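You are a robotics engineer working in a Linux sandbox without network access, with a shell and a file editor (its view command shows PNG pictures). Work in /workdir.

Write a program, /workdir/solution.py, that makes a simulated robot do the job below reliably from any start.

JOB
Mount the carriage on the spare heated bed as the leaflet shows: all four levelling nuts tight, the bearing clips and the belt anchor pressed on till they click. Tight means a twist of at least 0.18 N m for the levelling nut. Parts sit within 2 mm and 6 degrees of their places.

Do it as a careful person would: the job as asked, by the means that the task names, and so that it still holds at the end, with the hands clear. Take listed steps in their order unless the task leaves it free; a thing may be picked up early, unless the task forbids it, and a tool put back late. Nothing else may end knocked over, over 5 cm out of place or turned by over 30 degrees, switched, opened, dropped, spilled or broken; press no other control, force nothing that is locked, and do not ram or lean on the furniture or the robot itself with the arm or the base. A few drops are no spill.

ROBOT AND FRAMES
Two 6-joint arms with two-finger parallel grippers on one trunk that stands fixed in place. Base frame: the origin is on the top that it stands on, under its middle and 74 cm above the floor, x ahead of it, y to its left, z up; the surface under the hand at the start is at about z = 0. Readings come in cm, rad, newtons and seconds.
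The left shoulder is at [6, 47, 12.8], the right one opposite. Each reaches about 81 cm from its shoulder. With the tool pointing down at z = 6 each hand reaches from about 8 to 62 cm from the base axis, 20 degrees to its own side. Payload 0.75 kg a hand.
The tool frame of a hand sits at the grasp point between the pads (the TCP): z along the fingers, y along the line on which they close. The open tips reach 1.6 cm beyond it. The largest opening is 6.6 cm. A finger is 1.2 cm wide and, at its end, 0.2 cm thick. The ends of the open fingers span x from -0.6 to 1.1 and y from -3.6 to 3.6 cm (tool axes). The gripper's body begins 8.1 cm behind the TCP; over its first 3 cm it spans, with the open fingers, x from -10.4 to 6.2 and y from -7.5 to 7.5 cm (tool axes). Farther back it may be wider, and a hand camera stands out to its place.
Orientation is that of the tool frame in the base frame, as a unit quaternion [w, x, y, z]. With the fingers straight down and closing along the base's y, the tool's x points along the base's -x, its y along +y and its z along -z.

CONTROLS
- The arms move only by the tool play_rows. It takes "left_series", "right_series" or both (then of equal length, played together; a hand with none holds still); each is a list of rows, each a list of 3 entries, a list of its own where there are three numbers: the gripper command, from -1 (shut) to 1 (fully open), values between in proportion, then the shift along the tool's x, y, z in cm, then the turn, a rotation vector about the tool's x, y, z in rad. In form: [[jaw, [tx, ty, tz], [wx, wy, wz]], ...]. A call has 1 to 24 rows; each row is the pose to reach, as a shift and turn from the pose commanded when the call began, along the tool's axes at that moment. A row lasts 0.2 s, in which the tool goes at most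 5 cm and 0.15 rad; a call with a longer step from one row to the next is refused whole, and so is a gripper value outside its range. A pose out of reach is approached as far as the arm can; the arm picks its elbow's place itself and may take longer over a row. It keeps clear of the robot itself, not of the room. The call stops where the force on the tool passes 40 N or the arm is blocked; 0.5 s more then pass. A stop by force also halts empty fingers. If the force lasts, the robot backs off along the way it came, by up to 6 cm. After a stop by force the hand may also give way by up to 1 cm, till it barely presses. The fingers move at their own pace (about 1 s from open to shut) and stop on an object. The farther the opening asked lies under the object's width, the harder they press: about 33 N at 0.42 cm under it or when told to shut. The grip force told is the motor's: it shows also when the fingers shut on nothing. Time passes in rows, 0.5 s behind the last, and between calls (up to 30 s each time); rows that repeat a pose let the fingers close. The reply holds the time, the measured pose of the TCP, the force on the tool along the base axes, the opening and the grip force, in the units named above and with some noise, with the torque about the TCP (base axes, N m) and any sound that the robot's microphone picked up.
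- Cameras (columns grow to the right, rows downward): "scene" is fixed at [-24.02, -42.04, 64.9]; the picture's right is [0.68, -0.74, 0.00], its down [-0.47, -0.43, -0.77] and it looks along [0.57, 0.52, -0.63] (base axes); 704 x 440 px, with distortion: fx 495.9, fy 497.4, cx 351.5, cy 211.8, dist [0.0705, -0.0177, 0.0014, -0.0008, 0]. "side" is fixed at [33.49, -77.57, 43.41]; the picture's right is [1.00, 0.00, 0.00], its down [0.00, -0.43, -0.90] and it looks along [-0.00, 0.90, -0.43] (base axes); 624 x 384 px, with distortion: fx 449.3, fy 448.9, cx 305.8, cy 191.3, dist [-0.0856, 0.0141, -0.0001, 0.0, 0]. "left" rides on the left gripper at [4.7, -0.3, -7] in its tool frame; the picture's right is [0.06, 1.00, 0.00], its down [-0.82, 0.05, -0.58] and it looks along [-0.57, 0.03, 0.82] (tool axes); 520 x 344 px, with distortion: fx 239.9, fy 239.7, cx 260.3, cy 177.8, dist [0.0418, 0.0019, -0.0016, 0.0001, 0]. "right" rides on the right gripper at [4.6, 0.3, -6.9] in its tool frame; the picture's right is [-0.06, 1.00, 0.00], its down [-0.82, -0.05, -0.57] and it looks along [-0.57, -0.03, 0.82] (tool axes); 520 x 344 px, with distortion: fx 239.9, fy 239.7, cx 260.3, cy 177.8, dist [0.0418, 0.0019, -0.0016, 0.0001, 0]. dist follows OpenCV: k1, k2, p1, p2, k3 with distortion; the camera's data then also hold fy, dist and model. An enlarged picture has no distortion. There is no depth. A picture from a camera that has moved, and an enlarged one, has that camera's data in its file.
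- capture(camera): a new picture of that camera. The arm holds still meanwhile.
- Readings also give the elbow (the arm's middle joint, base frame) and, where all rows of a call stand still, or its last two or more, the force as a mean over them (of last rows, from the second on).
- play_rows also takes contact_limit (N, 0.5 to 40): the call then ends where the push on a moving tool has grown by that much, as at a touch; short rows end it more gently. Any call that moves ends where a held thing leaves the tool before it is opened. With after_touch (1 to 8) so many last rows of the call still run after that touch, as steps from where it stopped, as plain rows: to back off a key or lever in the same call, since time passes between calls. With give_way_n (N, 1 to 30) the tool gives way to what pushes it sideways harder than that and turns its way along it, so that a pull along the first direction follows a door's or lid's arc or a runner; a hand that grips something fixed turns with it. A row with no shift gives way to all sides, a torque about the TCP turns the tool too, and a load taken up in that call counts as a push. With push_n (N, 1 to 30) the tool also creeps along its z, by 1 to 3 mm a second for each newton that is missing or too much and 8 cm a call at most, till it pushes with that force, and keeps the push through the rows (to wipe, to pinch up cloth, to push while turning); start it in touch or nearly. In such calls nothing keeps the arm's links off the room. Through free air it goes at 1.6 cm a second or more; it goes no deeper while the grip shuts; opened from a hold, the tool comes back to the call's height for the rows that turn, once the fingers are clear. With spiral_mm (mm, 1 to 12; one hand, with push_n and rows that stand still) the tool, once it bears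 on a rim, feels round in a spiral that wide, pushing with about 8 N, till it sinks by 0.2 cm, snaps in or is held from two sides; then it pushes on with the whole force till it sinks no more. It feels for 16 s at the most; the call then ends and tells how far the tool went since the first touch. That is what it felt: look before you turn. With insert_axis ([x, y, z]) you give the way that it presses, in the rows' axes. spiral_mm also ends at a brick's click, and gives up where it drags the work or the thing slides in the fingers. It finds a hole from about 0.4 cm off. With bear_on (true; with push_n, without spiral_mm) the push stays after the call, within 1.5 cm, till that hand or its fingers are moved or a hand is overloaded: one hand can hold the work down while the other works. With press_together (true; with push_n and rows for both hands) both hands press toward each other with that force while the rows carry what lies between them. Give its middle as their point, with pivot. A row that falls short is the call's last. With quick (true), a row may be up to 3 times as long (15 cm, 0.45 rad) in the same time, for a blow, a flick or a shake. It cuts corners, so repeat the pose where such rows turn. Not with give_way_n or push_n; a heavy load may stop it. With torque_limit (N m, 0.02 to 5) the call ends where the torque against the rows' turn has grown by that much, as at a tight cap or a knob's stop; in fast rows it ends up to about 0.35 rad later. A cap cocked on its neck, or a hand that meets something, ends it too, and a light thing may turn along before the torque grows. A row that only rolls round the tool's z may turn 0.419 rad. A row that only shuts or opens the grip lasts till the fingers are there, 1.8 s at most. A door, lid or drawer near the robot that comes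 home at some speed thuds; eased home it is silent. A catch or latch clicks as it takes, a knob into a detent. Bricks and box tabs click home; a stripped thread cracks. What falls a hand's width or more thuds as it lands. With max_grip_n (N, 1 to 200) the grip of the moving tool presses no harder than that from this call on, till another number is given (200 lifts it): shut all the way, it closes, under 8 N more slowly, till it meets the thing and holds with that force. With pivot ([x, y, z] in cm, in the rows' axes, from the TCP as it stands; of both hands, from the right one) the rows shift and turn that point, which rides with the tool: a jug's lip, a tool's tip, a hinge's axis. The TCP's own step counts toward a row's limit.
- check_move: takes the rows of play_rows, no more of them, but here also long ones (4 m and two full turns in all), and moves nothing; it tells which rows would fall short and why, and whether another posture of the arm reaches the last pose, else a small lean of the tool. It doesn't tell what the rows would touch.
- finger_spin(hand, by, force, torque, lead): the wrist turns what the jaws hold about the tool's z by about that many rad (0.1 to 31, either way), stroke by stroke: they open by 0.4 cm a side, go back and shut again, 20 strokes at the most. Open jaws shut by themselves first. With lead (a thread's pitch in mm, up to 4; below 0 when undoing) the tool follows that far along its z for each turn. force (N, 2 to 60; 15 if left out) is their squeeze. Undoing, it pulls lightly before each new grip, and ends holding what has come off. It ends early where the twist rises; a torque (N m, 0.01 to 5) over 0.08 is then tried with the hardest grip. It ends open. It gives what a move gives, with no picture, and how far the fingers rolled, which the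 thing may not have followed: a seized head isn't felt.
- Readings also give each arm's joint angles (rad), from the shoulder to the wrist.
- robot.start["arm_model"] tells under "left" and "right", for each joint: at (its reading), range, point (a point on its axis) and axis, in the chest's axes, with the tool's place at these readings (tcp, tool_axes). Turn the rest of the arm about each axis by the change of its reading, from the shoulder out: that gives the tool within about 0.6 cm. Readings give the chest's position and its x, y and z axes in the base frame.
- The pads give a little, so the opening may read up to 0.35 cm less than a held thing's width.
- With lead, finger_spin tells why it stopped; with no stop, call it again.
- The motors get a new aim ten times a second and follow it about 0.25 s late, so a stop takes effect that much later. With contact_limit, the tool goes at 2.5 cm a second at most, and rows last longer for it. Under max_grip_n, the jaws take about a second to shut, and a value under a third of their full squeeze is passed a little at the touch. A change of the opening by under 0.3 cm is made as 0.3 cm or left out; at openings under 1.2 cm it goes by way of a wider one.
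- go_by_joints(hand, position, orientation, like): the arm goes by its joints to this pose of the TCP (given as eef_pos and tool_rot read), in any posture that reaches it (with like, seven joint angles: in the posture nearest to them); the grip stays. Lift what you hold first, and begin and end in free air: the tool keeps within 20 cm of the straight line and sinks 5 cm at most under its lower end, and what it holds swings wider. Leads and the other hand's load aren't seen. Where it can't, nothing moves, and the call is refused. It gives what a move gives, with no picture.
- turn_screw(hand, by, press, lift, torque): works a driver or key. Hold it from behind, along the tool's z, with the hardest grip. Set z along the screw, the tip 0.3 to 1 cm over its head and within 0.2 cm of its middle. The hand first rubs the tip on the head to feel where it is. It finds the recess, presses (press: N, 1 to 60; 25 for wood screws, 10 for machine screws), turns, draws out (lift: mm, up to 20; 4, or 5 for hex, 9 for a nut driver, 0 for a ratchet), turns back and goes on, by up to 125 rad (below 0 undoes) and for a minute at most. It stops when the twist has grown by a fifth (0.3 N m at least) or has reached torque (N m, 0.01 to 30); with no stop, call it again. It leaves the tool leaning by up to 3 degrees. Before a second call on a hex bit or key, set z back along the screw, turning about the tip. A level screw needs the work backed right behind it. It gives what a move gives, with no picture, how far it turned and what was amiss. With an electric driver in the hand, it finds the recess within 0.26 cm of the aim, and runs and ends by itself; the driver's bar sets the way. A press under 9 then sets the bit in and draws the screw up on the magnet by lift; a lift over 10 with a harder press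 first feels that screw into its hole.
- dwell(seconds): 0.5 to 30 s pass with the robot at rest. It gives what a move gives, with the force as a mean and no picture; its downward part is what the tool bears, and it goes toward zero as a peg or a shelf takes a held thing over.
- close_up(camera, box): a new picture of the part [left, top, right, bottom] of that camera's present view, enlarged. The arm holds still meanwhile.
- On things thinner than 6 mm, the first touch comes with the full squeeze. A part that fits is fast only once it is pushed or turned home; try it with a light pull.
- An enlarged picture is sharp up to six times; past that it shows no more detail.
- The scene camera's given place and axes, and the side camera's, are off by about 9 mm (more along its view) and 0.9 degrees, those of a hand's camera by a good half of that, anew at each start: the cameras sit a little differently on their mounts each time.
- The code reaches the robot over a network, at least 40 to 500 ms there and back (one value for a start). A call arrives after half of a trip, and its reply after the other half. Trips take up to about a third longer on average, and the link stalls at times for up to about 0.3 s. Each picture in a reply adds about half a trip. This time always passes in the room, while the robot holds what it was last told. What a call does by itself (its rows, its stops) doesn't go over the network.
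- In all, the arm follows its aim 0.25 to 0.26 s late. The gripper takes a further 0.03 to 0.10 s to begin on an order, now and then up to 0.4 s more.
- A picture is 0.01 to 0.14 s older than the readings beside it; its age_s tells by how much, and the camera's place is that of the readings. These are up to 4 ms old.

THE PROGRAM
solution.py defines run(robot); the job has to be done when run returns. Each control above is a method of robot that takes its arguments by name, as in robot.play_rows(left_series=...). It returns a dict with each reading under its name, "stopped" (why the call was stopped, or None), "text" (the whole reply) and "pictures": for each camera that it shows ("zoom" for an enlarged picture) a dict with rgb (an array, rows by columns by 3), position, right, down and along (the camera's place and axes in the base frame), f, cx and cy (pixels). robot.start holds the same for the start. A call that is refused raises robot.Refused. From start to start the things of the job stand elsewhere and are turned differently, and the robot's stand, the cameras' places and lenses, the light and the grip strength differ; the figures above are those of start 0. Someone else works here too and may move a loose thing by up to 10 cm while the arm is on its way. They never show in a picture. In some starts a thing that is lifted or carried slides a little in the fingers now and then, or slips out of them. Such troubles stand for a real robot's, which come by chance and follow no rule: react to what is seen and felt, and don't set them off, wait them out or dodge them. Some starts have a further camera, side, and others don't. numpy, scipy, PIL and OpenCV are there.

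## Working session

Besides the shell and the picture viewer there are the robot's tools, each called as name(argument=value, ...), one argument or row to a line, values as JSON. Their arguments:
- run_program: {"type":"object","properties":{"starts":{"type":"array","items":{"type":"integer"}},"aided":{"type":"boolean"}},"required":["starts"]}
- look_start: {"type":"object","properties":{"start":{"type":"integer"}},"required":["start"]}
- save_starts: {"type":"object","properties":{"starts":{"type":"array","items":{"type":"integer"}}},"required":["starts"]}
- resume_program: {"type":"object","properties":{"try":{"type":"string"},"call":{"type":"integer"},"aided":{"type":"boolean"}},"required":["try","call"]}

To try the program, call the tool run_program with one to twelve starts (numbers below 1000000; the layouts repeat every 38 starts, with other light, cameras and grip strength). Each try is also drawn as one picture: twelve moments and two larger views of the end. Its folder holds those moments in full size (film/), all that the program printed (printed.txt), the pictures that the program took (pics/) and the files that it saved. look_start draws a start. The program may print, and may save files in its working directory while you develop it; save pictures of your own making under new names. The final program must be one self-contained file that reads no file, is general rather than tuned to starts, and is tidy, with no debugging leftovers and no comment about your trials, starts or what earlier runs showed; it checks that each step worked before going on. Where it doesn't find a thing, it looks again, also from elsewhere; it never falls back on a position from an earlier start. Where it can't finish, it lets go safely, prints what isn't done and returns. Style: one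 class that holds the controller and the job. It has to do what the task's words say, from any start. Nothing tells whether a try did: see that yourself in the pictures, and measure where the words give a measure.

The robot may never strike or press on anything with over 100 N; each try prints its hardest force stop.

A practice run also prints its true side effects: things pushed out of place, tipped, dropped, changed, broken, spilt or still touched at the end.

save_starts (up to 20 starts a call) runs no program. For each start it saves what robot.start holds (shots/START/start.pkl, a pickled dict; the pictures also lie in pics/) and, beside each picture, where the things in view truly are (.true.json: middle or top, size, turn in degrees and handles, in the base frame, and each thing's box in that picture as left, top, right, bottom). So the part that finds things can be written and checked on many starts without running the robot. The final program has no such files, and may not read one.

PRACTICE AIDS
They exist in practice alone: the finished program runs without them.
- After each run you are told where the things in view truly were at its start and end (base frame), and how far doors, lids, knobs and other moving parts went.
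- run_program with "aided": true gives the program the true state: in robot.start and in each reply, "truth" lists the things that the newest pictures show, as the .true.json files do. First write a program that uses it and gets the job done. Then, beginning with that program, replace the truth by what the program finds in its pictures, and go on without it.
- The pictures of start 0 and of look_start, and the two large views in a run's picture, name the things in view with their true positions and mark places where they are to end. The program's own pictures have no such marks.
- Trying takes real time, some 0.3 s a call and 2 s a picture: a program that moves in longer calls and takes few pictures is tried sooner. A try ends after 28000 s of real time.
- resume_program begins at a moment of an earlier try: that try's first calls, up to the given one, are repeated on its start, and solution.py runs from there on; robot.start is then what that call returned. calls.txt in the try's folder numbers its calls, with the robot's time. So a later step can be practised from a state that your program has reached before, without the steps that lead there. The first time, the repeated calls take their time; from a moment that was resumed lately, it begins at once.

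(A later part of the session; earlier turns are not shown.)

```bash
cd /workdir; cat src/e_find.py src/f_handle.py
```

```text
    # ---- finding the parts

    def known_work(self, view):
        """The pixels in which a picture shows the carriage or what is mounted."""
        placed = [(self.bed @ part.pose, part) for part in self.mounted]
        placed += [(part.pose, part) for part in self.parts if part.rest is CARRIAGE]
        hulls = [apply(frame, hull) for frame, part in placed for hull in part.rest.hulls]
        return silhouette(view, np.eye(4), [hull for hull in hulls if apply(inv(view.pose), hull)[:, 2].min() > 1], 3)

    def notice(self, view):
        """Brings the list of loose parts up to date with a picture."""
        work = self.known_work(view)
        for kind in RESTS:
            for border in patches(view, kind):
                loose = work[border[:, 1], border[:, 0]].mean() < 0.5 and stands_alone(view, border)
                found = guesses(view, border, kind, 0) if loose else []
                if found and found[0].share > 0.5 and self.on_table(found[0].pose[:3, 3]):
                    part = next(guess for guess in found if guess.rest is RESTS[kind][0])
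                    part.range = length(part.pose[:3, 3] - view.pose[:3, 3])
                    same = [old for old in self.loose(kind) if length(old.pose[:2, 3] - part.pose[:2, 3]) < 1.5]
                    if not same and part.range < 48:
                        self.parts.append(part)
                    elif same and part.range < same[0].range:
                        vars(same[0]).update(vars(part))

    def loose(self, kind):
        return [part for part in self.parts if part.kind == kind]

    def forget(self, part):
        self.parts = [other for other in self.parts if other is not part]

    def on_table(self, place):
        return (beside(apply(inv(self.bed), place), (12.5, 10)) > 0 and length(place[:2] - self.bed[:2, 3]) < 58
                and place[0] < np.interp(place[1], GRID, self.far_edge) + 1)

    def survey(self, hand):
        """Looks over a hand's half of the table, each time from other places."""
        if hand == "right":
            y = self.bed[1, 3] - 27
            stops = [(x, y, 0) for x in (4, 15, 26, 37, 48)]
        else:
            y = self.bed[1, 3] + 12
            stops = [(x, y, 0) for x in (50, 39, 28)] + [(25, y, 2.4), (14, y - 8, 2.4)]
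        ahead, aside, turned = [(0, 0, 0), (5, 8, 0.4), (8, -8, -0.4), (-3, 0, 1.6)][self.surveys % 4]
        views = [self.look_at(hand, (x + ahead, y + aside), 23, spin + turned) for x, y, spin in stops]
        return [view for view in views if view]

    def take_stock(self, views):
        """Maps the table and lists the loose parts anew."""
        self.parts = self.loose("carriage")
        for view in views:
            view.unknown = view.free & ~self.known_work(view)
        if not self.surveys:
            self.far_edge, self.bare = far_edge(views, self.bed[0, 3] + 13), bare_table(views)
        self.surveys += 1
        for view in views:
            self.notice(view)

    def find_carriage(self, *near):
        """Looks near some places, then over the left of the table and the bed, until the carriage is seen."""
        self.parts = [part for part in self.parts if part.kind != "carriage"]
        places = [*near, (27, 42), (20, 44), (36, 42), (26, 32), (40, 30), (48, 44), self.bed[:2, 3]]
        for spin, place in product((0, 1.2), places):
            view = self.look_at("left", place, 26, spin)
            for height in (1.6, 3.8, 0.5) if view else ():
                part = Record(kind="carriage", rest=CARRIAGE, pose=rough_carriage(view, height))
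                if self.refit(view, part):
                    self.parts.append(part)
                    return
        raise RuntimeError("the carriage was not found")

    def look_for(self, hand, part):
        """Looks round the place of a part that is no longer there, from several sides if need be."""
        self.forget(part)
        if part.kind == "carriage":
            self.find_carriage(part.pose[:2, 3])
            return
        known = len(self.loose(part.kind))
        for spin in heading(self.tool(hand) @ DOWN) + np.array([0, 1.6, -1.6, 3.1]):
            view = self.look_at(hand, part.pose[:2, 3], 21, spin, 5)
            if view:
                self.notice(view)
            if len(self.loose(part.kind)) > known:
                return

    # ---- choosing grips

    def blocks(self, besides=None):
        """What stands on the table, as frames with their half sides, corner radii and heights."""
        out = [(self.bed, (12.4, 9.9), 0, 0.3)] + [(self.bed @ shift(x, y), (0, 0), 0.9, STUD_HEIGHT) for x, y in STUDS]
        for frame, parts in ((np.eye(4), self.parts), (self.bed, self.mounted)):
            out += [(frame @ part.pose, *block) for part in parts if part is not besides for block in part.rest.blocks]
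        return out

    @staticmethod
    def grips(name, rest, direct):
        """Ways to hold a part, each with the tool's pose in the part's frame.

        A direct grip is for fitting the part, or for righting it if it has tipped over. Any other just moves it.
        """
        kind, skews, grips = KINDS[name], SKEWS[:1], []
        spins, leans, height = range(0, 360, 15) if rest.round else kind.spins, kind.leans, kind.height
        if not direct:
            spins = spins if rest.round else (rest.side, (rest.side + 180) % 360) if rest.righted else (0, 90, 180, 270)
            skews = SKEWS[:1] if name == "nut" else SKEWS[:3] if rest.round else SKEWS
            leans, height = LEANS, max(0.3, rest.size[2] - 1.15)
        elif rest.righted:
            skews, spins, leans, height = SKEWS[::3], (rest.side,), (RIGHTING_LEAN,), rest.size[2] / 2 - 0.5
        for (turned, tipped), lean, spin in product(skews, leans, spins):
            tips = shift(z=height + 0.5 * abs(np.sin(lean * DEG)) + abs(tipped) / 60) @ turn(Z, spin * DEG)
            skew = tips @ turn(Z, turned * DEG) @ turn(X, tipped * DEG) @ inv(tips)
            cost = abs(lean) / 10 + (spin not in kind.spins) * (not rest.round) + abs(turned) / 4 + abs(tipped) / 4
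            grips.append(Record(tool=skew @ tips @ turn(Y, lean * DEG) @ DOWN @ shift(-kind.pad, 0, -TIP[2]), skew=skew,
                                width=rest.size[0 if spin % 180 == 90 else 1], style=(lean, 0 if rest.round else spin),
                                height=height, deeper=0.15 if direct else height - 0.1, cost=cost))
        return grips

    def seat_grips(self, hand, kind, seat):
        """The fitting grips with which a hand can bring a part to a seat."""
        grips, costs = self.grips(kind, CARRIAGE if kind == "carriage" else RESTS[kind][0], True), {}
        for grip in grips:
            if grip.style not in costs:
                place = self.best_turn(hand, kind, inv(grip.tool), self.bed @ seat)
                steady = place is not None and self.solve(hand, place @ grip.tool)[2] > STEADY_ELBOW
                costs[grip.style] = self.effort(hand, place @ grip.tool) if steady else np.inf
            grip.cost += costs[grip.style]
        return [grip for grip in grips if np.isfinite(grip.cost)]

    def reaches(self, hand, tool, opening, blocks=()):
        """Whether a hand can come down to a pose with room to spare."""
        above = shift(z=4) @ tool
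        return (self.solve(hand, tool) is not None and self.solve(hand, above) is not None
                and self.clearance(tool, opening, blocks) > 0.2 and self.clearance(above, opening) > 0.2)

    def effort(self, hand, tool):
        """Prefers a wrist near the middle of its range and an arm that isn't stretched."""
        joints = self.solve(hand, tool)
        if joints is None:
            return np.inf
        return 0.2 * abs(joints[5]) + 0.5 * abs(joints[3]) + 5 * max(0, STEADY_ELBOW + 0.15 - joints[2])

    def failures_at(self, part):
        return [failure for failure in self.failures if length(failure.place - part.pose[:2, 3]) < 2.5]

    def best_grip(self, hand, part, grips, blocks=None):
        """Of some grips, the one that is easiest where the part lies, or None."""
        blocks = self.blocks(part) if blocks is None else blocks
        near = [block for block in blocks if length(block[0][:2, 3] - part.pose[:2, 3]) < 14 + max(block[1])]
        best, failed = None, [(failure.hand, failure.style) for failure in self.failures_at(part)]
        for grip in grips:
            tool, opening = part.pose @ grip.tool, grip.width + JAW_GAP
            if (best is None or grip.cost < best.cost) and self.reaches(hand, tool, opening, near):
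                cost = grip.cost + self.effort(hand, tool) + 2 * max(0, 0.7 - self.clearance(tool, opening, near))
                cost += 2 * len(failed) + 3 * failed.count((hand, grip.style))
                if best is None or cost < best.cost:
                    best = Record(**{**vars(grip), "cost": cost})
        return best

    def best_turn(self, hand, kind, offset, place):
        """Of the equal ways to set a held part at a place, an easy one in which the camera faces the work, or None."""
        def cost(way):
            tool = way @ inv(offset)
            return self.effort(hand, tool) + 0.07 * tool[:2, 0] @ (self.bed[:2, 3] - place[:2, 3])

        ways = [place @ turn(Z, angle) for angle in KINDS[kind].turns]
        ways = [way for way in ways if self.reaches(hand, way @ shift(z=max(0, KINDS[kind].entry - 2)) @ inv(offset), 4)
                and np.isfinite(cost(way))]
        return min(ways, key=cost, default=None)

    # ---- picking up

    def set_jaws(self, hand, opening):
        arm = self.arms[hand]
        arm.opening = opening
        self.send(hand, [arm.command] * 2)

    def refit(self, view, part):
        """Fits a loose part closely in a picture. Tells whether it is there."""
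        if part.kind == "carriage":
            fit = track_shape(view, part.rest.body, part.pose, (1, 1, 0.4, 0.08, 0.08, 0.1), (14, 10, 6, 4, 3, 2))
            found = fit.score > KINDS[part.kind].score and fit.count > 70
            part.pose = fit.pose if found else part.pose
            return found
        if part.kind == "bearing":
            starts = [Record(rest=rest, pose=find_bearing(view, part.pose, rest.round)) for rest in RESTS["bearing"]]
        else:
            starts = [guess for border in patches(view, part.kind)
                      for guess in guesses(view, border, part.kind, part.pose[2, 3])
                      if length(guess.pose[:2, 3] - part.pose[:2, 3]) < 2] + [Record(rest=part.rest, pose=part.pose)]
        spread = (0.5, 0.5, 0.07, 0.004, 0.004, 0.3)
        fits = [(track_part(view, start.rest, start.rest.body, start.pose, spread, (10, 6, 3, 2)), start.rest)
                for start in starts if start.pose is not None]
        fit, rest = max(fits, key=lambda found: found[0].count * found[0].score, default=(None, None))
        if fit is None or fit.score < KINDS[part.kind].score + 0.05 * bool(rest.righted) or fit.count < 20:
            return False
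        angle = 0 if rest.round else heading(fit.pose)
        if rest is part.rest and not rest.round and np.cos(angle - heading(part.pose)) < 0:
            angle += np.pi
        part.rest, part.pose = rest, shift(*fit.pose[:3, 3]) @ turn(Z, angle)
        return True

    def pick(self, hand, part, grips):
        """Takes a loose part with one of some grips, looking at it twice on the way. Tells whether it is held."""
        def find_again():
            if self.refit(self.look(hand, part.pose[:3, 3], 1 if rest is CARRIAGE else 2.5), part):
                self.say('found', part.kind, part.pose[:3, 3], part.rest.size) if part.rest.righted or rest.righted else 0
                return part.rest is rest
            self.look_for(hand, part)
            return False

        arm, rest, grip = self.arms[hand], part.rest, self.best_grip(hand, part, grips)
        arm.opening = min(FULL_OPENING, grip.width + JAW_GAP)
        self.travel(hand, shift(z=4) @ part.pose @ grip.tool)
        grip = find_again() and self.best_grip(hand, part, grips)
        if not grip:
            return False
        tool = part.pose @ grip.tool
        arm.opening = min(FULL_OPENING, grip.width + JAW_GAP)
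        if length(untwist(inv(self.tool(hand)) @ tool)[3:]) > 0.5:
            self.swing(hand, self.raised(hand, shift(z=4) @ tool, 0))
        self.line(hand, shift(z=rest.size[2] - grip.height + 0.7) @ tool)
        return (find_again() and self.reaches(hand, part.pose @ grip.tool, arm.opening)
                and self.grasp(hand, part, grip, self.blocks(part)))

    def grasp(self, hand, part, grip, blocks=()):
        """Comes down on a part among some blocks, shuts the jaws and lifts. Tells whether the hand holds it."""
        arm, tips = self.arms[hand], part.pose @ grip.tool @ shift(*TIP)
        if not self.hover(hand, part.pose @ grip.tool, 0.8):
            return False
        self.trim(hand, shift(*TIP), tips, 0.12, 0.03)
        self.level_tips(hand, tips[2, 3] - grip.deeper, tips[2, 3] + 0.22)
        astray = apply(self.tool(hand), TIP) - tips[:3, 3]
        if (length(astray[:2]) > 0.55 or not -grip.deeper - 0.15 < astray[2] < 0.37
                or self.clearance(self.tool(hand), arm.opening, blocks) < 0):
            self.say('ASTRAY', astray, self.clearance(self.tool(hand), arm.opening, blocks))
            self.lift(hand, 4, blocks)
            return False
        offset = inv(self.tool(hand)) @ part.pose @ grip.skew
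        if part.kind != "spacer":
            # A hard part is touched lightly first, so that it doesn't jump.
            self.set_jaws(hand, grip.width - 0.15)
        self.set_jaws(hand, 0)
        if abs(self.width(hand) - grip.width) > 0.45:
            self.say('missed', self.width(hand), grip.width)
            self.let_go(hand, blocks)
            return False
        self.forget(part)
        offset = shift(y=-offset[1, 3]) @ offset
        squash = inv(offset) @ np.diag([1, SPACER_SQUASH if part.kind == "spacer" else 1, 1, 1]) @ offset
        arm.held = Record(kind=part.kind, rest=part.rest, body=shape(moved(squash, part.rest.solids)), offset=offset,
                          width=self.width(hand), grip=grip, origin=part.pose)
        self.say('picked', part.kind, part.pose[:3, 3], offset[:3, 3], self.width(hand), hand, grip.style, untwist(grip.skew)[3:] * 57, astray)
        self.lift(hand, 3, blocks)
        return True

    def lift(self, hand, height, blocks=()):
        """Lifts the hand, drawing it away from a block that it is close to."""
        tool, width = self.tool(hand), self.width(hand)
        x, y = max(product((0, -1, 1), repeat=2),
                   key=lambda way: min(self.clearance(shift(*way, 1) @ tool, width, blocks), 1.2) - 0.1 * length(way))
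        self.line(hand, shift(x, y, height) @ tool, speed=2 * height)

    def let_go(self, hand, blocks=()):
        self.arms[hand].held = None
        self.set_jaws(hand, self.width(hand) + 1)
        self.lift(hand, 4, blocks)

    def free_spots(self):
        """Places on the bare table with room round them, those between the two arms first."""
        bare = cv2.erode(self.bare.astype(np.uint8), np.ones((5, 5)))
        spots = np.array([(x, y, 0) for x in range(12, 50, 2) for y in range(-24, 40, 2) if bare[x + 90, y + 90]])
        for frame, half, radius, _ in self.blocks():
            spots = spots[beside(apply(inv(frame), spots), half) > radius + 4]
        return spots[np.argsort(length(spots - (18, 0, 0)))]

    def best_spot(self, hand, offset, takers):
        """Where a hand can put down a part, if possible so that one of the takers' grips gets it from there."""
        options, blocks = [], self.blocks()
        for spot, angle in product(self.free_spots()[:100], np.arange(0, 360, 30) * DEG):
            part = Record(pose=shift(*spot) @ turn(Z, angle))
            if self.reaches(hand, part.pose @ inv(offset), 4.5, blocks):
                grips = [self.best_grip(taker, part, grips) for taker, grips in takers.items()]
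                cost = min((grip.cost for grip in grips if grip), default=50)
                options.append((cost + self.effort(hand, part.pose @ inv(offset)), part.pose))
            if sum(cost < 50 or not takers for cost, _ in options) > 15:
                break
        return min(options, key=lambda option: option[0], default=(0, self.arms[hand].held.origin))[1]

    def carry_level(self, hand, start, goal):
        """Takes the carriage to or from the bed, turning it only over the bed, where its corners have room."""
        offset, (x, y) = self.arms[hand].held.offset, self.bed[:2, 3]
        if self.tool("right")[1, 3] > -42:
            self.park("right")
        ends = []
        for end in (start, goal):
            stops = [end[:2, 3], (x, end[1, 3]), (x, y)] if abs(end[1, 3] - y) > 5 else [(x, y)]
            ends.append([shift(*stop, self.bed[2, 3] + 7.5) @ turn(Z, heading(end)) @ inv(offset) for stop in stops])
        for tool in ends[0]:
            self.line(hand, tool)
        self.swing(hand, self.raised(hand, ends[1][-1], 0))
        for tool in ends[1][-2::-1]:
            self.line(hand, tool)
        self.line(hand, goal @ inv(offset), speed=6)

    def put_down(self, hand, takers):
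        """Sets the held part down: the carriage on its stand, any other where one of the takers' grips can get it."""
        held = self.arms[hand].held
        for _ in range(4):
            if held.rest is CARRIAGE:
                place = held.origin
                self.carry_level(hand, self.tool(hand) @ held.offset, shift(z=2) @ place)
            else:
                place = self.best_spot(hand, held.offset, takers)
                self.travel(hand, shift(z=3) @ place @ inv(held.offset))
            if (self.hover(hand, place @ inv(held.offset), 0.7)
                    and self.feel_down(hand, held.offset, place[2, 3] - 0.2) < 0.95):
                break
            self.say('NO ROOM', place[:3, 3])
            self.bare[tuple(np.searchsorted(GRID, place[:2, 3]))] = False
        self.relax(hand)
        landed = self.tool(hand) @ held.offset
        self.parts.append(Record(kind=held.kind, rest=held.rest, range=0,
                                 pose=shift(*landed[:2, 3], place[2, 3]) @ turn(Z, heading(landed))))
        self.let_go(hand)

    def fetch(self, kind, seat):
        """Gets a part into a hand that can bring it to a seat, by way of the table if need be. Gives that hand."""
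        def direct(hand, rest):
            return self.grips(kind, rest, True) if rest.righted else fitting[hand]

        def moving(_, rest):
            return [] if rest is CARRIAGE else self.grips(kind, rest, False)

        def easiest(grips_of, failures):
            options = [(self.best_grip(hand, part, grips_of(hand, part.rest)), hand, part, grips_of)
                       for hand, part in product(SIDE, self.loose(kind)) if len(self.failures_at(part)) <= failures]
            return min((option for option in options if option[0]),
                       key=lambda option: option[0].cost + (option[1] == "left"), default=None)

        fitting = {hand: self.seat_grips(hand, kind, seat) for hand in SIDE}
        for _ in range(18):
            option = easiest(direct, 0) or easiest(moving, 2) or easiest(direct, 3)
            if option is None:
                self.say('SEARCH', kind)
                self.failures = []
                if kind == "carriage":
                    self.find_carriage()
                else:
                    self.take_stock([view for hand in SIDE for view in self.survey(hand)])
                continue
            grip, hand, part, grips_of = option
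            attempt = Record(place=part.pose[:2, 3], hand=hand, style=grip.style)
            if not self.pick(hand, part, grips_of(hand, part.rest)):
                self.failures.append(attempt)
                continue
            self.failures, held = [], self.arms[hand].held
            if grips_of is direct:
                if not held.rest.righted:
                    return hand
                held.offset, held.rest = held.offset @ held.rest.frame @ inv(held.rest.righted.frame), held.rest.righted
            self.put_down(hand, {taker: direct(taker, held.rest) for taker in SIDE})
        raise RuntimeError(f"no {kind} could be picked up")

    # ---- guiding a part home

    def see_held(self, hand, view):
        """Measures how the held part sits in the fingers, where it may have slid down, and hides it in the picture."""
        def merit(fit):
            change = untwist(inv(prior) @ fit.pose)
            return fit.score - 0.1 * length(change[:3]) - 1.7 * length(change[3:5])

        held = self.arms[hand].held
        prior = view.tool @ held.offset
        starts = [(0, 0.03, (14, 8, 4, 2))] + [(slid, 0.01, (6, 3, 2)) for slid in (0, 0.25, 0.5, 0.8)]
        fit = max((track_part(view, held.rest, held.body, shift(z=-slid) @ prior,
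                              (0.15, 0.15, 0.1, tip, tip, 0.05), reaches) for slid, tip, reaches in starts), key=merit)
        if fit.score > KINDS[held.kind].score:
            held.offset = inv(view.tool) @ fit.pose
        self.say('held %.2f' % fit.score)
        view.free = view.free & ~silhouette(view, view.tool @ held.offset, held.rest.hulls, 4)

    def work_shape(self, kind):
        """What guides a kind of part to its seat, before all else that is mounted so far, in the bed's frame."""
        guides, backdrop = list(SOLIDS["bed"]), list(SOLIDS["nest"])
        if kind in ("bearing", "clip", "anchor"):
            guides, backdrop = [], guides + backdrop
        for part in self.mounted:
            solids = [solid for solid in moved(part.pose, part.rest.solids) if solid[2] not in ("hole", "wood")]
            guiding = part.kind == "spacer" if kind == "carriage" else part.kind == "carriage"
            (guides if guiding else backdrop).extend(solids)
        return shape(guides, backdrop)

    def gauge(self, hand, work, zooms=(1, 2.5)):
        """Sees the held part and the work in the same pictures. Gives the work's pose as this hand sees it."""
        held = self.arms[hand].held
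        prior, spread = self.bed, np.array((0.3, 0.3, 0.2, 0.01, 0.01, 0.01))
        if held.kind == "spacer":
            spread = np.array((0.2, 0.2, 0.02, 0.002, 0.002, 0.006))
        for zoom in (1,) if held.rest is CARRIAGE else zooms:
            view = self.look(hand, (self.tool(hand) @ held.offset)[:3, 3], zoom)
            self.see_held(hand, view)
            fit = track_shape(view, self.work_shape(held.kind), prior, spread, (10, 6, 3, 2), work)
            self.say('gauge %.2f/%d' % (fit.score, fit.count), untwist(inv(self.bed) @ fit.pose) * [1, 1, 1, 57, 57, 57], held.offset[:3, 3], held.offset[2, :2] * 57)
            if fit.score > 0.5:
                work, prior, spread = fit.pose, fit.pose, spread / 10
        return work
```

```bash
cd /workdir; cat src/a_geometry.py src/b_shapes.py
```

```text
"""Mounts the carriage set on the spare heated bed, in the order of the leaflet.

Lengths are in cm, angles in rad, and poses are 4 x 4 matrices. Both arms first calibrate
themselves on the bed. Every part is then found, gripped and guided home by fitting its
outline in the pictures of the hand cameras.
"""
import re
from itertools import product
from types import SimpleNamespace as Record

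import cv2
import numpy as np
from scipy.optimize import least_squares
from scipy.spatial.transform import Rotation

# ---------------------------------------------------------------------------------- poses

X, Y, Z = 0, 1, 2
DEG = np.pi / 180
CORNERS = [(-1, -1), (1, 1), (-1, 1), (1, -1)]


def pose(rotation=np.eye(3), place=(0, 0, 0)):
    out = np.eye(4)
    out[:3, :3], out[:3, 3] = rotation, place
    return out


def shift(x=0, y=0, z=0):
    return pose(place=(x, y, z))


def turn(axis, angle):
    """Turn about a coordinate axis; an array of angles gives an array of poses."""
    out = np.zeros(np.shape(angle) + (4, 4))
    i, j = (axis + 1) % 3, (axis + 2) % 3
    out[..., 3, 3] = out[..., axis, axis] = 1
    out[..., i, i] = out[..., j, j] = np.cos(angle)
    out[..., j, i], out[..., i, j] = np.sin(angle), -np.sin(angle)
    return out


def twist(vector):
    """Pose from a shift and a rotation vector."""
    return pose(Rotation.from_rotvec(vector[3:]).as_matrix(), vector[:3])


def untwist(frame):
    return np.concatenate([frame[..., :3, 3], Rotation.from_matrix(frame[..., :3, :3]).as_rotvec()], -1)


def inv(frame):
    return np.linalg.inv(frame)


def apply(frame, points):
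    return np.asarray(points) @ frame[:3, :3].T + frame[:3, 3]


def length(vectors):
    return np.linalg.norm(vectors, axis=-1)


def unit(vectors):
    return vectors / np.maximum(length(vectors), 1e-9)[..., None]


def beside(points, half):
    """Level distance of points from a rectangle round the origin; below zero inside it."""
    over = np.abs(points[..., :2]) - half
    return length(np.maximum(over, 0)) + np.minimum(over.max(-1), 0)


def heading(frame):
    return np.arctan2(frame[1, 0], frame[0, 0])


def tilt(frame):
    """Angle between the z axis of a pose and that of its parent."""
    return np.arccos(np.clip(frame[2, 2], -1, 1))


def jacobian(function, at, step=1e-5):
    value = function(at)
    return np.array([(function(at + step * way) - value) / step for way in np.eye(len(at))]).T


# ----------------------------------------------------------------------------------- arms

SIDE = {"left": 1, "right": -1}
DOWN = turn(Y, np.pi)
LINKS = [(Z, (0, 0, 0)), (Y, (0, 0, 0)), (Y, (5.95, 0, 30)), (Z, (0, 0, 20)), (Y, (0, 0, 10)), (Z, (0, 0, 19.975))]
JOINT_RANGE = np.array([[-1.0, -1.7, 0.40, -1.6, 0.3, -2.95], [2.2, 1.15, 3.0, 1.6, 2.1, 2.95]])
LINK_MASSES = [(1, 0.8, (2, 0, 21)), (2, 0.8, (0, 0, 10)), (3, 0.4, (0, 0, 5)), (5, 0.8, (0, 0, -10.5))]
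CAMERA_MOUNT = {
    hand: pose(Rotation.from_matrix([[0.06 * s, -0.817, -0.574], [0.998, 0.049 * s, 0.034 * s],
                                     [0, -0.575, 0.818]]).as_matrix(), (4.7, -0.27 * s, -6.9))
    for hand, s in SIDE.items()}
SHOULDER = np.eye(6)[1]
TIP = np.array([0.35, 0, 1.6])
FULL_OPENING = 6.6


def shoulder(hand):
    return np.array([6, 47 * SIDE[hand], 12.8])


def link_frames(hand, joints):
    """Poses of the six links, the last being the tool's, at one or many sets of joint angles."""
    frame, frames = shift(*shoulder(hand)), []
    for k, (axis, offset) in enumerate(LINKS):
        frame = frame @ shift(*offset) @ turn(axis, joints[..., k] * (1 if axis == Y else -SIDE[hand]))
        frames.append(frame)
    return frames


def forward(hand, joints):
    return link_frames(hand, joints)[-1]


def inverse(hand, tool):
    """Joint angles that give a tool pose with the elbow up, or None beyond the arm's length."""
    side = SIDE[hand]
    wrist = apply(tool, (0, 0, -19.975)) - shoulder(hand)
    upper, lower, crank = np.hypot(5.95, 30), 30, np.arctan2(5.95, 30)
    cosine = (wrist @ wrist - upper ** 2 - lower ** 2) / (2 * upper * lower)
    if abs(cosine) >= 1:
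        return None
    bend, swing = np.arccos(cosine), np.arctan2(wrist[1], wrist[0])
    lean = np.arctan2(length(wrist[:2]), wrist[2]) - np.arctan2(lower * np.sin(bend), upper + lower * cosine)
    rest = inv(turn(Z, swing) @ turn(Y, lean + bend)) @ tool
    roll, pitch, spin = Rotation.from_matrix(rest[:3, :3]).as_euler("ZYZ")
    return np.array([-side * swing, lean - crank, bend + crank, -side * roll, pitch, -side * spin])


def arm_is_clear(hand, joints):
    """Whether the wrist stays off the arm's foot and the trunk, and the left elbow off the wall beside it."""
    swing, upper_arm, forearm = joints[0], 30 * np.sin(joints[1]), 30 * np.sin(joints[1] + joints[2])
    return (10 < upper_arm + forearm < (np.inf if swing < 1.63 else 36)
            and (hand == "right" or -upper_arm * np.sin(swing) < 6))


def joint_torques(hand, joints, loads):
    """Torques (N m) on the joints from forces (N), each given with its link and its point there."""
    frames, torques = link_frames(hand, joints), np.zeros(6)
    for link, force, point in loads:
        for k in range(link + 1):
            axis = frames[k][:3, LINKS[k][0]] * (1 if LINKS[k][0] == Y else -SIDE[hand])
            torques[k] += axis @ np.cross(apply(frames[link], point) - frames[k][:3, 3], force) / 100
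    return torques


def joint_slack(hand, joints, payload):
    """How far each joint lies from its command while it is driven up, and while it is driven down."""
    weights = [(link, (0, 0, -9.81 * mass), point) for link, mass, point in LINK_MASSES + [(5, payload, TIP)]]
    load = joint_torques(hand, joints, weights)
    rising = np.array([-3.2, -2, -3, -2.5, -4.3, -4.3]) + np.array([0, 0.8, 0, 15, 0, 0]) * load
    falling = np.array([3.2, 15, 14, 2.5, 4.3, 4.3]) + np.array([0, 3, 0, 15, 0, 0]) * load
    return rising / 1000, falling / 1000


def hand_points(opening):
    """Points on the fingers, where they meet as they shut, and round the gripper's body, in tool axes."""
    half = opening / 2
    points = []
    for z in (1.6, 0.6, -0.6, -2, -3.5):
        grow = (1.6 - z) / 4.6
        xs = np.linspace(-0.2 - 1.6 * grow, 0.9 + 0.9 * grow, 3)
        inner, outer = half + 0.4 * grow, half + 0.2 + 1.9 * grow
        points += product(xs, (-outer, -inner, 0, inner, outer), [z])
    points += product((-3, 0, 3), (-7.5, -5, -2.5, 0, 2.5, 5, 7.5), (-8, -11, -14))
    points += product((-10.4, -7, 6.2), (-3, 0, 3), (-8, -11, -14))
    points += product([6.2], (-2, 2), [-6.5])
    return np.array(points)


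# --------------------------------------------------------------------------------- shapes

COLOURS = {"wood": (190, 135, 85), "nest": (225, 175, 105), "bed": (190, 40, 55), "black": (50, 48, 48),
           "steel": (170, 165, 160), "hole": (35, 20, 15), "spacer": (125, 48, 35), "nut": (235, 200, 50),
           "clip": (230, 105, 25), "anchor": (55, 85, 190), "bearing": (175, 170, 160)}
MATERIALS = list(COLOURS)
# The table's (log red/green, log blue/green) in a camera with no cast, and each material's stretch counted from that.
WOOD = np.array([0.29, -0.41])
CHROMA = {"wood": [(-0.03, 0.06), (0.03, -0.09)], "bed": [(0.3, 0.44), (1.3, 0.57)],
          "spacer": [(0.36, 0.12), (0.62, -0.12)], "nut": [(-0.2, -0.48), (-0.05, -1.58)],
          "clip": [(0.16, -0.13), (0.5, -0.98)], "anchor": [(-0.35, 0.82), (-0.9, 1.27)],
          "bearing": [(-0.16, 0.22), (-0.3, 0.44)]}
HUES = list(CHROMA)


def box(xs, ys, zs, material):
    """A solid is a convex prism: its base polygon, the way to its other end, and its material."""
    (x0, x1), (y0, y1) = sorted(xs), sorted(ys)
    base = [(x0, y0, zs[0]), (x1, y0, zs[0]), (x1, y1, zs[0]), (x0, y1, zs[0])]
    return np.array(base, float), np.array([0, 0, zs[1] - zs[0]], float), material


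def cylinder(x, y, radius, zs, material, sides=24):
    angles = (np.arange(sides) + 0.5) * 2 * np.pi / sides
    radius *= 1 + (np.pi / sides) ** 2 / 3
    base = np.c_[x + radius * np.cos(angles), y + radius * np.sin(angles), np.full(sides, zs[0])]
    return base, np.array([0, 0, zs[1] - zs[0]], float), material


def moved(frame, solids):
    return [(apply(frame, base), frame[:3, :3] @ way, material) for base, way, material in solids]


def nest_solids():
    """The nest in which the bed lies loose, from the middle of the bed's top; x runs along the long side."""
    solids = [box((-12.47, 12.47), (-9.97, 9.97), (-1.05, -0.3), "nest")]
    for a, b in CORNERS:
        solids += [cylinder(11.8 * a, 9.3 * b, 0.4, (-0.3, -0.25), "steel", 16),
                   box((6.03 * a, 9.47 * a), (8.57 * b, 9.77 * b), (-0.3, 0.25), "nest"),
                   box((11.07 * a, 12.27 * a), (4.03 * b, 6.97 * b), (-0.3, 0.25), "nest")]
    return solids


def carriage_solids():
    """The carriage, from the middle of its plate's top. Of its steel parts only the tops show: their sides mirror."""
    plate = (-0.4, 0)
    solids = [box((-4, 4), (-1.4, 1.4), plate, "black"), box((-0.79, 0.79), (-0.49, 0.49), (0.8, 0.88), "steel")]
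    for a in (-1, 1):
        solids += [box((-11.1, 11.1), (6.4 * a, 8.6 * a), plate, "black"),
                   box((3.5 * a, 6.9 * a), (-7, 7), plate, "black")]
    for (x, y), a in product(CRADLES, (-1, 1)):
        solids += [box((x + 0.81 * a, x + 1.09 * a), (y - 1.19, y + 1.19), (0.74, 0.78), "steel"),
                   box((x - 1.08, x + 1.08), (y + 1.26 * a, y + 1.49 * a), (0.3, 0.34), "steel")]
        solids += [box((x + 1.15 * a, x + 1.47 * a), (y + 0.88 * b, y + 1.2 * b), (0.48, 0.52), "steel")
                   for b in (-1, 1)]
    return solids


def bearing_solids():
    solids = [cylinder(0, 0, 0.75, (-1.17, 1.17), "bearing"), cylinder(0, 0, 0.6, (-1.18, 1.18), "hole", 16)]
    solids += [cylinder(0, 0, 0.755, (z - 0.06, z + 0.06), "hole") for z in (-RING, RING)]
    return moved(shift(z=0.75) @ turn(X, np.pi / 2), solids)


BED_HEIGHT, STUD_HEIGHT, RING, TOOTH_ANGLE = 1.1, 3.6, 0.8, 2 * np.pi / 14
STUDS = [(10 * a, 7.5 * b) for a, b in CORNERS]
CRADLES = [(5.2 * a, 3.4 * b) for a, b in CORNERS]
# The small parts are drawn from the middle of their underside, as they sit in the assembly.
SOLIDS = {
    "nest": nest_solids(),
    "bed": [box((-10.97, 10.97), (-8.47, 8.47), (-0.3, 0), "bed")]
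    + [cylinder(x, y, 0.2, (0, STUD_HEIGHT - 0.2), "steel", 12) for x, y in STUDS],
    "carriage": carriage_solids(),
    "spacer": [cylinder(0, 0, 0.8, (0.05, 1.75), "spacer"), cylinder(0, 0, 0.225, (0, 1.77), "hole", 16)],
    "nut": [cylinder(0, 0, 1.68, (0.01, 0.99), "nut"), cylinder(0, 0, 0.39, (0.005, 0.995), "wood", 16),
            cylinder(0, 0, 0.235, (0, 1), "hole", 16)],
    "bearing": bearing_solids(),
    "clip": [box((-1.44, 1.44), (-0.8, 0.8), (1.6, 1.88), "clip")]
    + [box((1.15 * a, 1.44 * a), (-0.8, 0.8), (0, 1.6), "clip") for a in (-1, 1)],
    "anchor": [box((-1.24, 1.24), (-0.94, 0.94), (0.005, 1.48), "anchor"),
               box((-0.927, 0.927), (-0.625, 0.625), (0, 0.5), "hole")]
    + [box((0.165 * a, 1.24 * a), (-0.94, 0.94), (1.48, 2.18), "anchor") for a in (-1, 1)],
}


def shape(solids, backdrop=()):
    """Faces and edges of some solids. Those of the backdrop only hide them or lie behind them."""
    every = list(solids) + list(backdrop)
    faces = max(len(base) for base, _, _ in every) + 2
    normals, offsets = np.zeros((len(every), faces, 3)), np.ones((len(every), faces))
    starts, ends, owners, middles = [], [], [], []
    for k, (base, way, _) in enumerate(every):
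        n, following, middle = len(base), np.roll(base, -1, 0), base.mean(0) + way / 2
        outward = unit(np.r_[np.cross(following - base, way), [-way, way]])
        anchors = np.r_[base, [base[0], base[0] + way]]
        outward *= np.sign(((anchors - middle) * outward).sum(1))[:, None]
        normals[k, :n + 2], offsets[k, :n + 2] = outward, (outward * anchors).sum(1)
        middles.append(middle)
        if k < len(solids):
            i = np.arange(n)
            starts += [base, base + way, base]
            ends += [following, following + way, base + way]
            owners += [np.c_[np.full(n, k), i, other] for other in (np.full(n, n), np.full(n, n + 1), (i - 1) % n)]
    return Record(normals=normals, offsets=offsets, starts=np.concatenate(starts), ends=np.concatenate(ends),
                  owners=np.concatenate(owners), middles=np.array(middles),
                  materials=np.array([MATERIALS.index(solid[2]) for solid in every] + [0]))


def cast(body, eye, points):
    """The solid (-1 for none) that the ray to each point meets first, and the shade of that face."""
    rays = (points - eye).astype(np.float32)
    slope = (rays @ body.normals.reshape(-1, 3).T.astype(np.float32)).reshape(len(rays), *body.offsets.shape)
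    slope[slope == 0] = 1e-9
    depth = (body.offsets - body.normals @ eye).astype(np.float32) / slope
    entries = np.where(slope < 0, depth, 0)
    near, far = entries.max(2), np.where(slope > 0, depth, 1e9).min(2)
    faces = body.normals[np.arange(len(body.normals)), entries.argmax(2)]
    # Seen at a slant, the sides of the black plate mirror the bed below, as if they weren't there.
    slanted = ((faces * unit(rays)[:, None]).sum(2) > -0.6) & (faces[..., 2] < 0.5)
    mirrors = slanted & (body.materials[:-1] == MATERIALS.index("black")) & (MATERIALS.index("bed") in body.materials)
    near = np.where((near > 0) & (near < far) & ~mirrors, near, np.inf)
    solid, ray = near.argmin(1), np.arange(len(rays))
    hit, upward = np.isfinite(near[ray, solid]), faces[ray, solid, 2]
    return np.where(hit, solid, -1), np.where(hit, 0.55 + 0.45 * np.clip(upward, 0, 1), 1)


def subset(record, chosen):
    return Record(**{name: values[chosen] for name, values in vars(record).items()})


def corners_of(solids):
    return np.concatenate([np.r_[base, base + way] for base, way, _ in solids])


def toothed_nut():
    tooth = np.array([(1.49, -0.22, 0.01), (1.7, -0.085, 0.01), (1.7, 0.085, 0.01), (1.49, 0.22, 0.01)])
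    teeth = [(apply(turn(Z, k * TOOTH_ANGLE), tooth), np.array([0, 0, 0.98]), "nut") for k in range(14)]
    return [cylinder(0, 0, 1.53, (0.011, 0.989), "nut", 28)] + SOLIDS["nut"][1:] + teeth


def resting(kind, rotation, righted=None):
    """A way for a part to lie: its pose over the point of the floor under its middle.

    A part that has tipped over has a rest to which a quarter turn rights it, and a side that then comes on top.
    """
    corners = apply(rotation, corners_of(SOLIDS[kind]))
    low, high = corners.min(0), corners.max(0)
    frame = shift(*-(low + high)[:2] / 2, -low[2]) @ rotation
    solids = moved(frame, SOLIDS[kind])
    size = high - low
    is_round = abs(size[0] - size[1]) < 0.02
    top = righted and (rotation @ inv(righted.frame))[:3, 2]
    return Record(frame=frame, size=size, round=is_round, body=shape(solids), solids=solids, righted=righted,
                  toothed=shape(moved(frame, toothed_nut())) if kind == "nut" else None,
                  side=righted and round(np.arctan2(top[1], top[0]) / DEG) % 360,
                  blocks=[((0, 0), size[0] / 2, size[2]) if is_round else (size[:2] / 2, 0, size[2])],
                  hulls=[corners_of([solid]) for solid in solids if solid[2] != "hole"])


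def rests(kind):
    """All ways for a part to lie, the upright one first."""
    upright = resting(kind, np.eye(4))
    on_side = resting(kind, turn(X, np.pi / 2), upright)
    ways = [upright, on_side, resting(kind, turn(Y, np.pi / 2), upright), resting(kind, turn(X, np.pi), on_side)]
    return ways[:2] if upright.round or kind == "bearing" else ways


RESTS = {kind: rests(kind) for kind in ("spacer", "nut", "bearing", "clip", "anchor")}
# The carriage is held by its post, so that is the size which a grip has to reckon with.
CARRIAGE = Record(size=np.array([1.6, 1, 0.9]), round=False, righted=None, toothed=None, body=shape(SOLIDS["carriage"]),
                  solids=SOLIDS["carriage"], blocks=[((11.1, 8.6), 0, 0), ((6.7, 4.9), 0, 0.9)],
                  hulls=[corners_of([solid]) for solid in SOLIDS["carriage"]])
```

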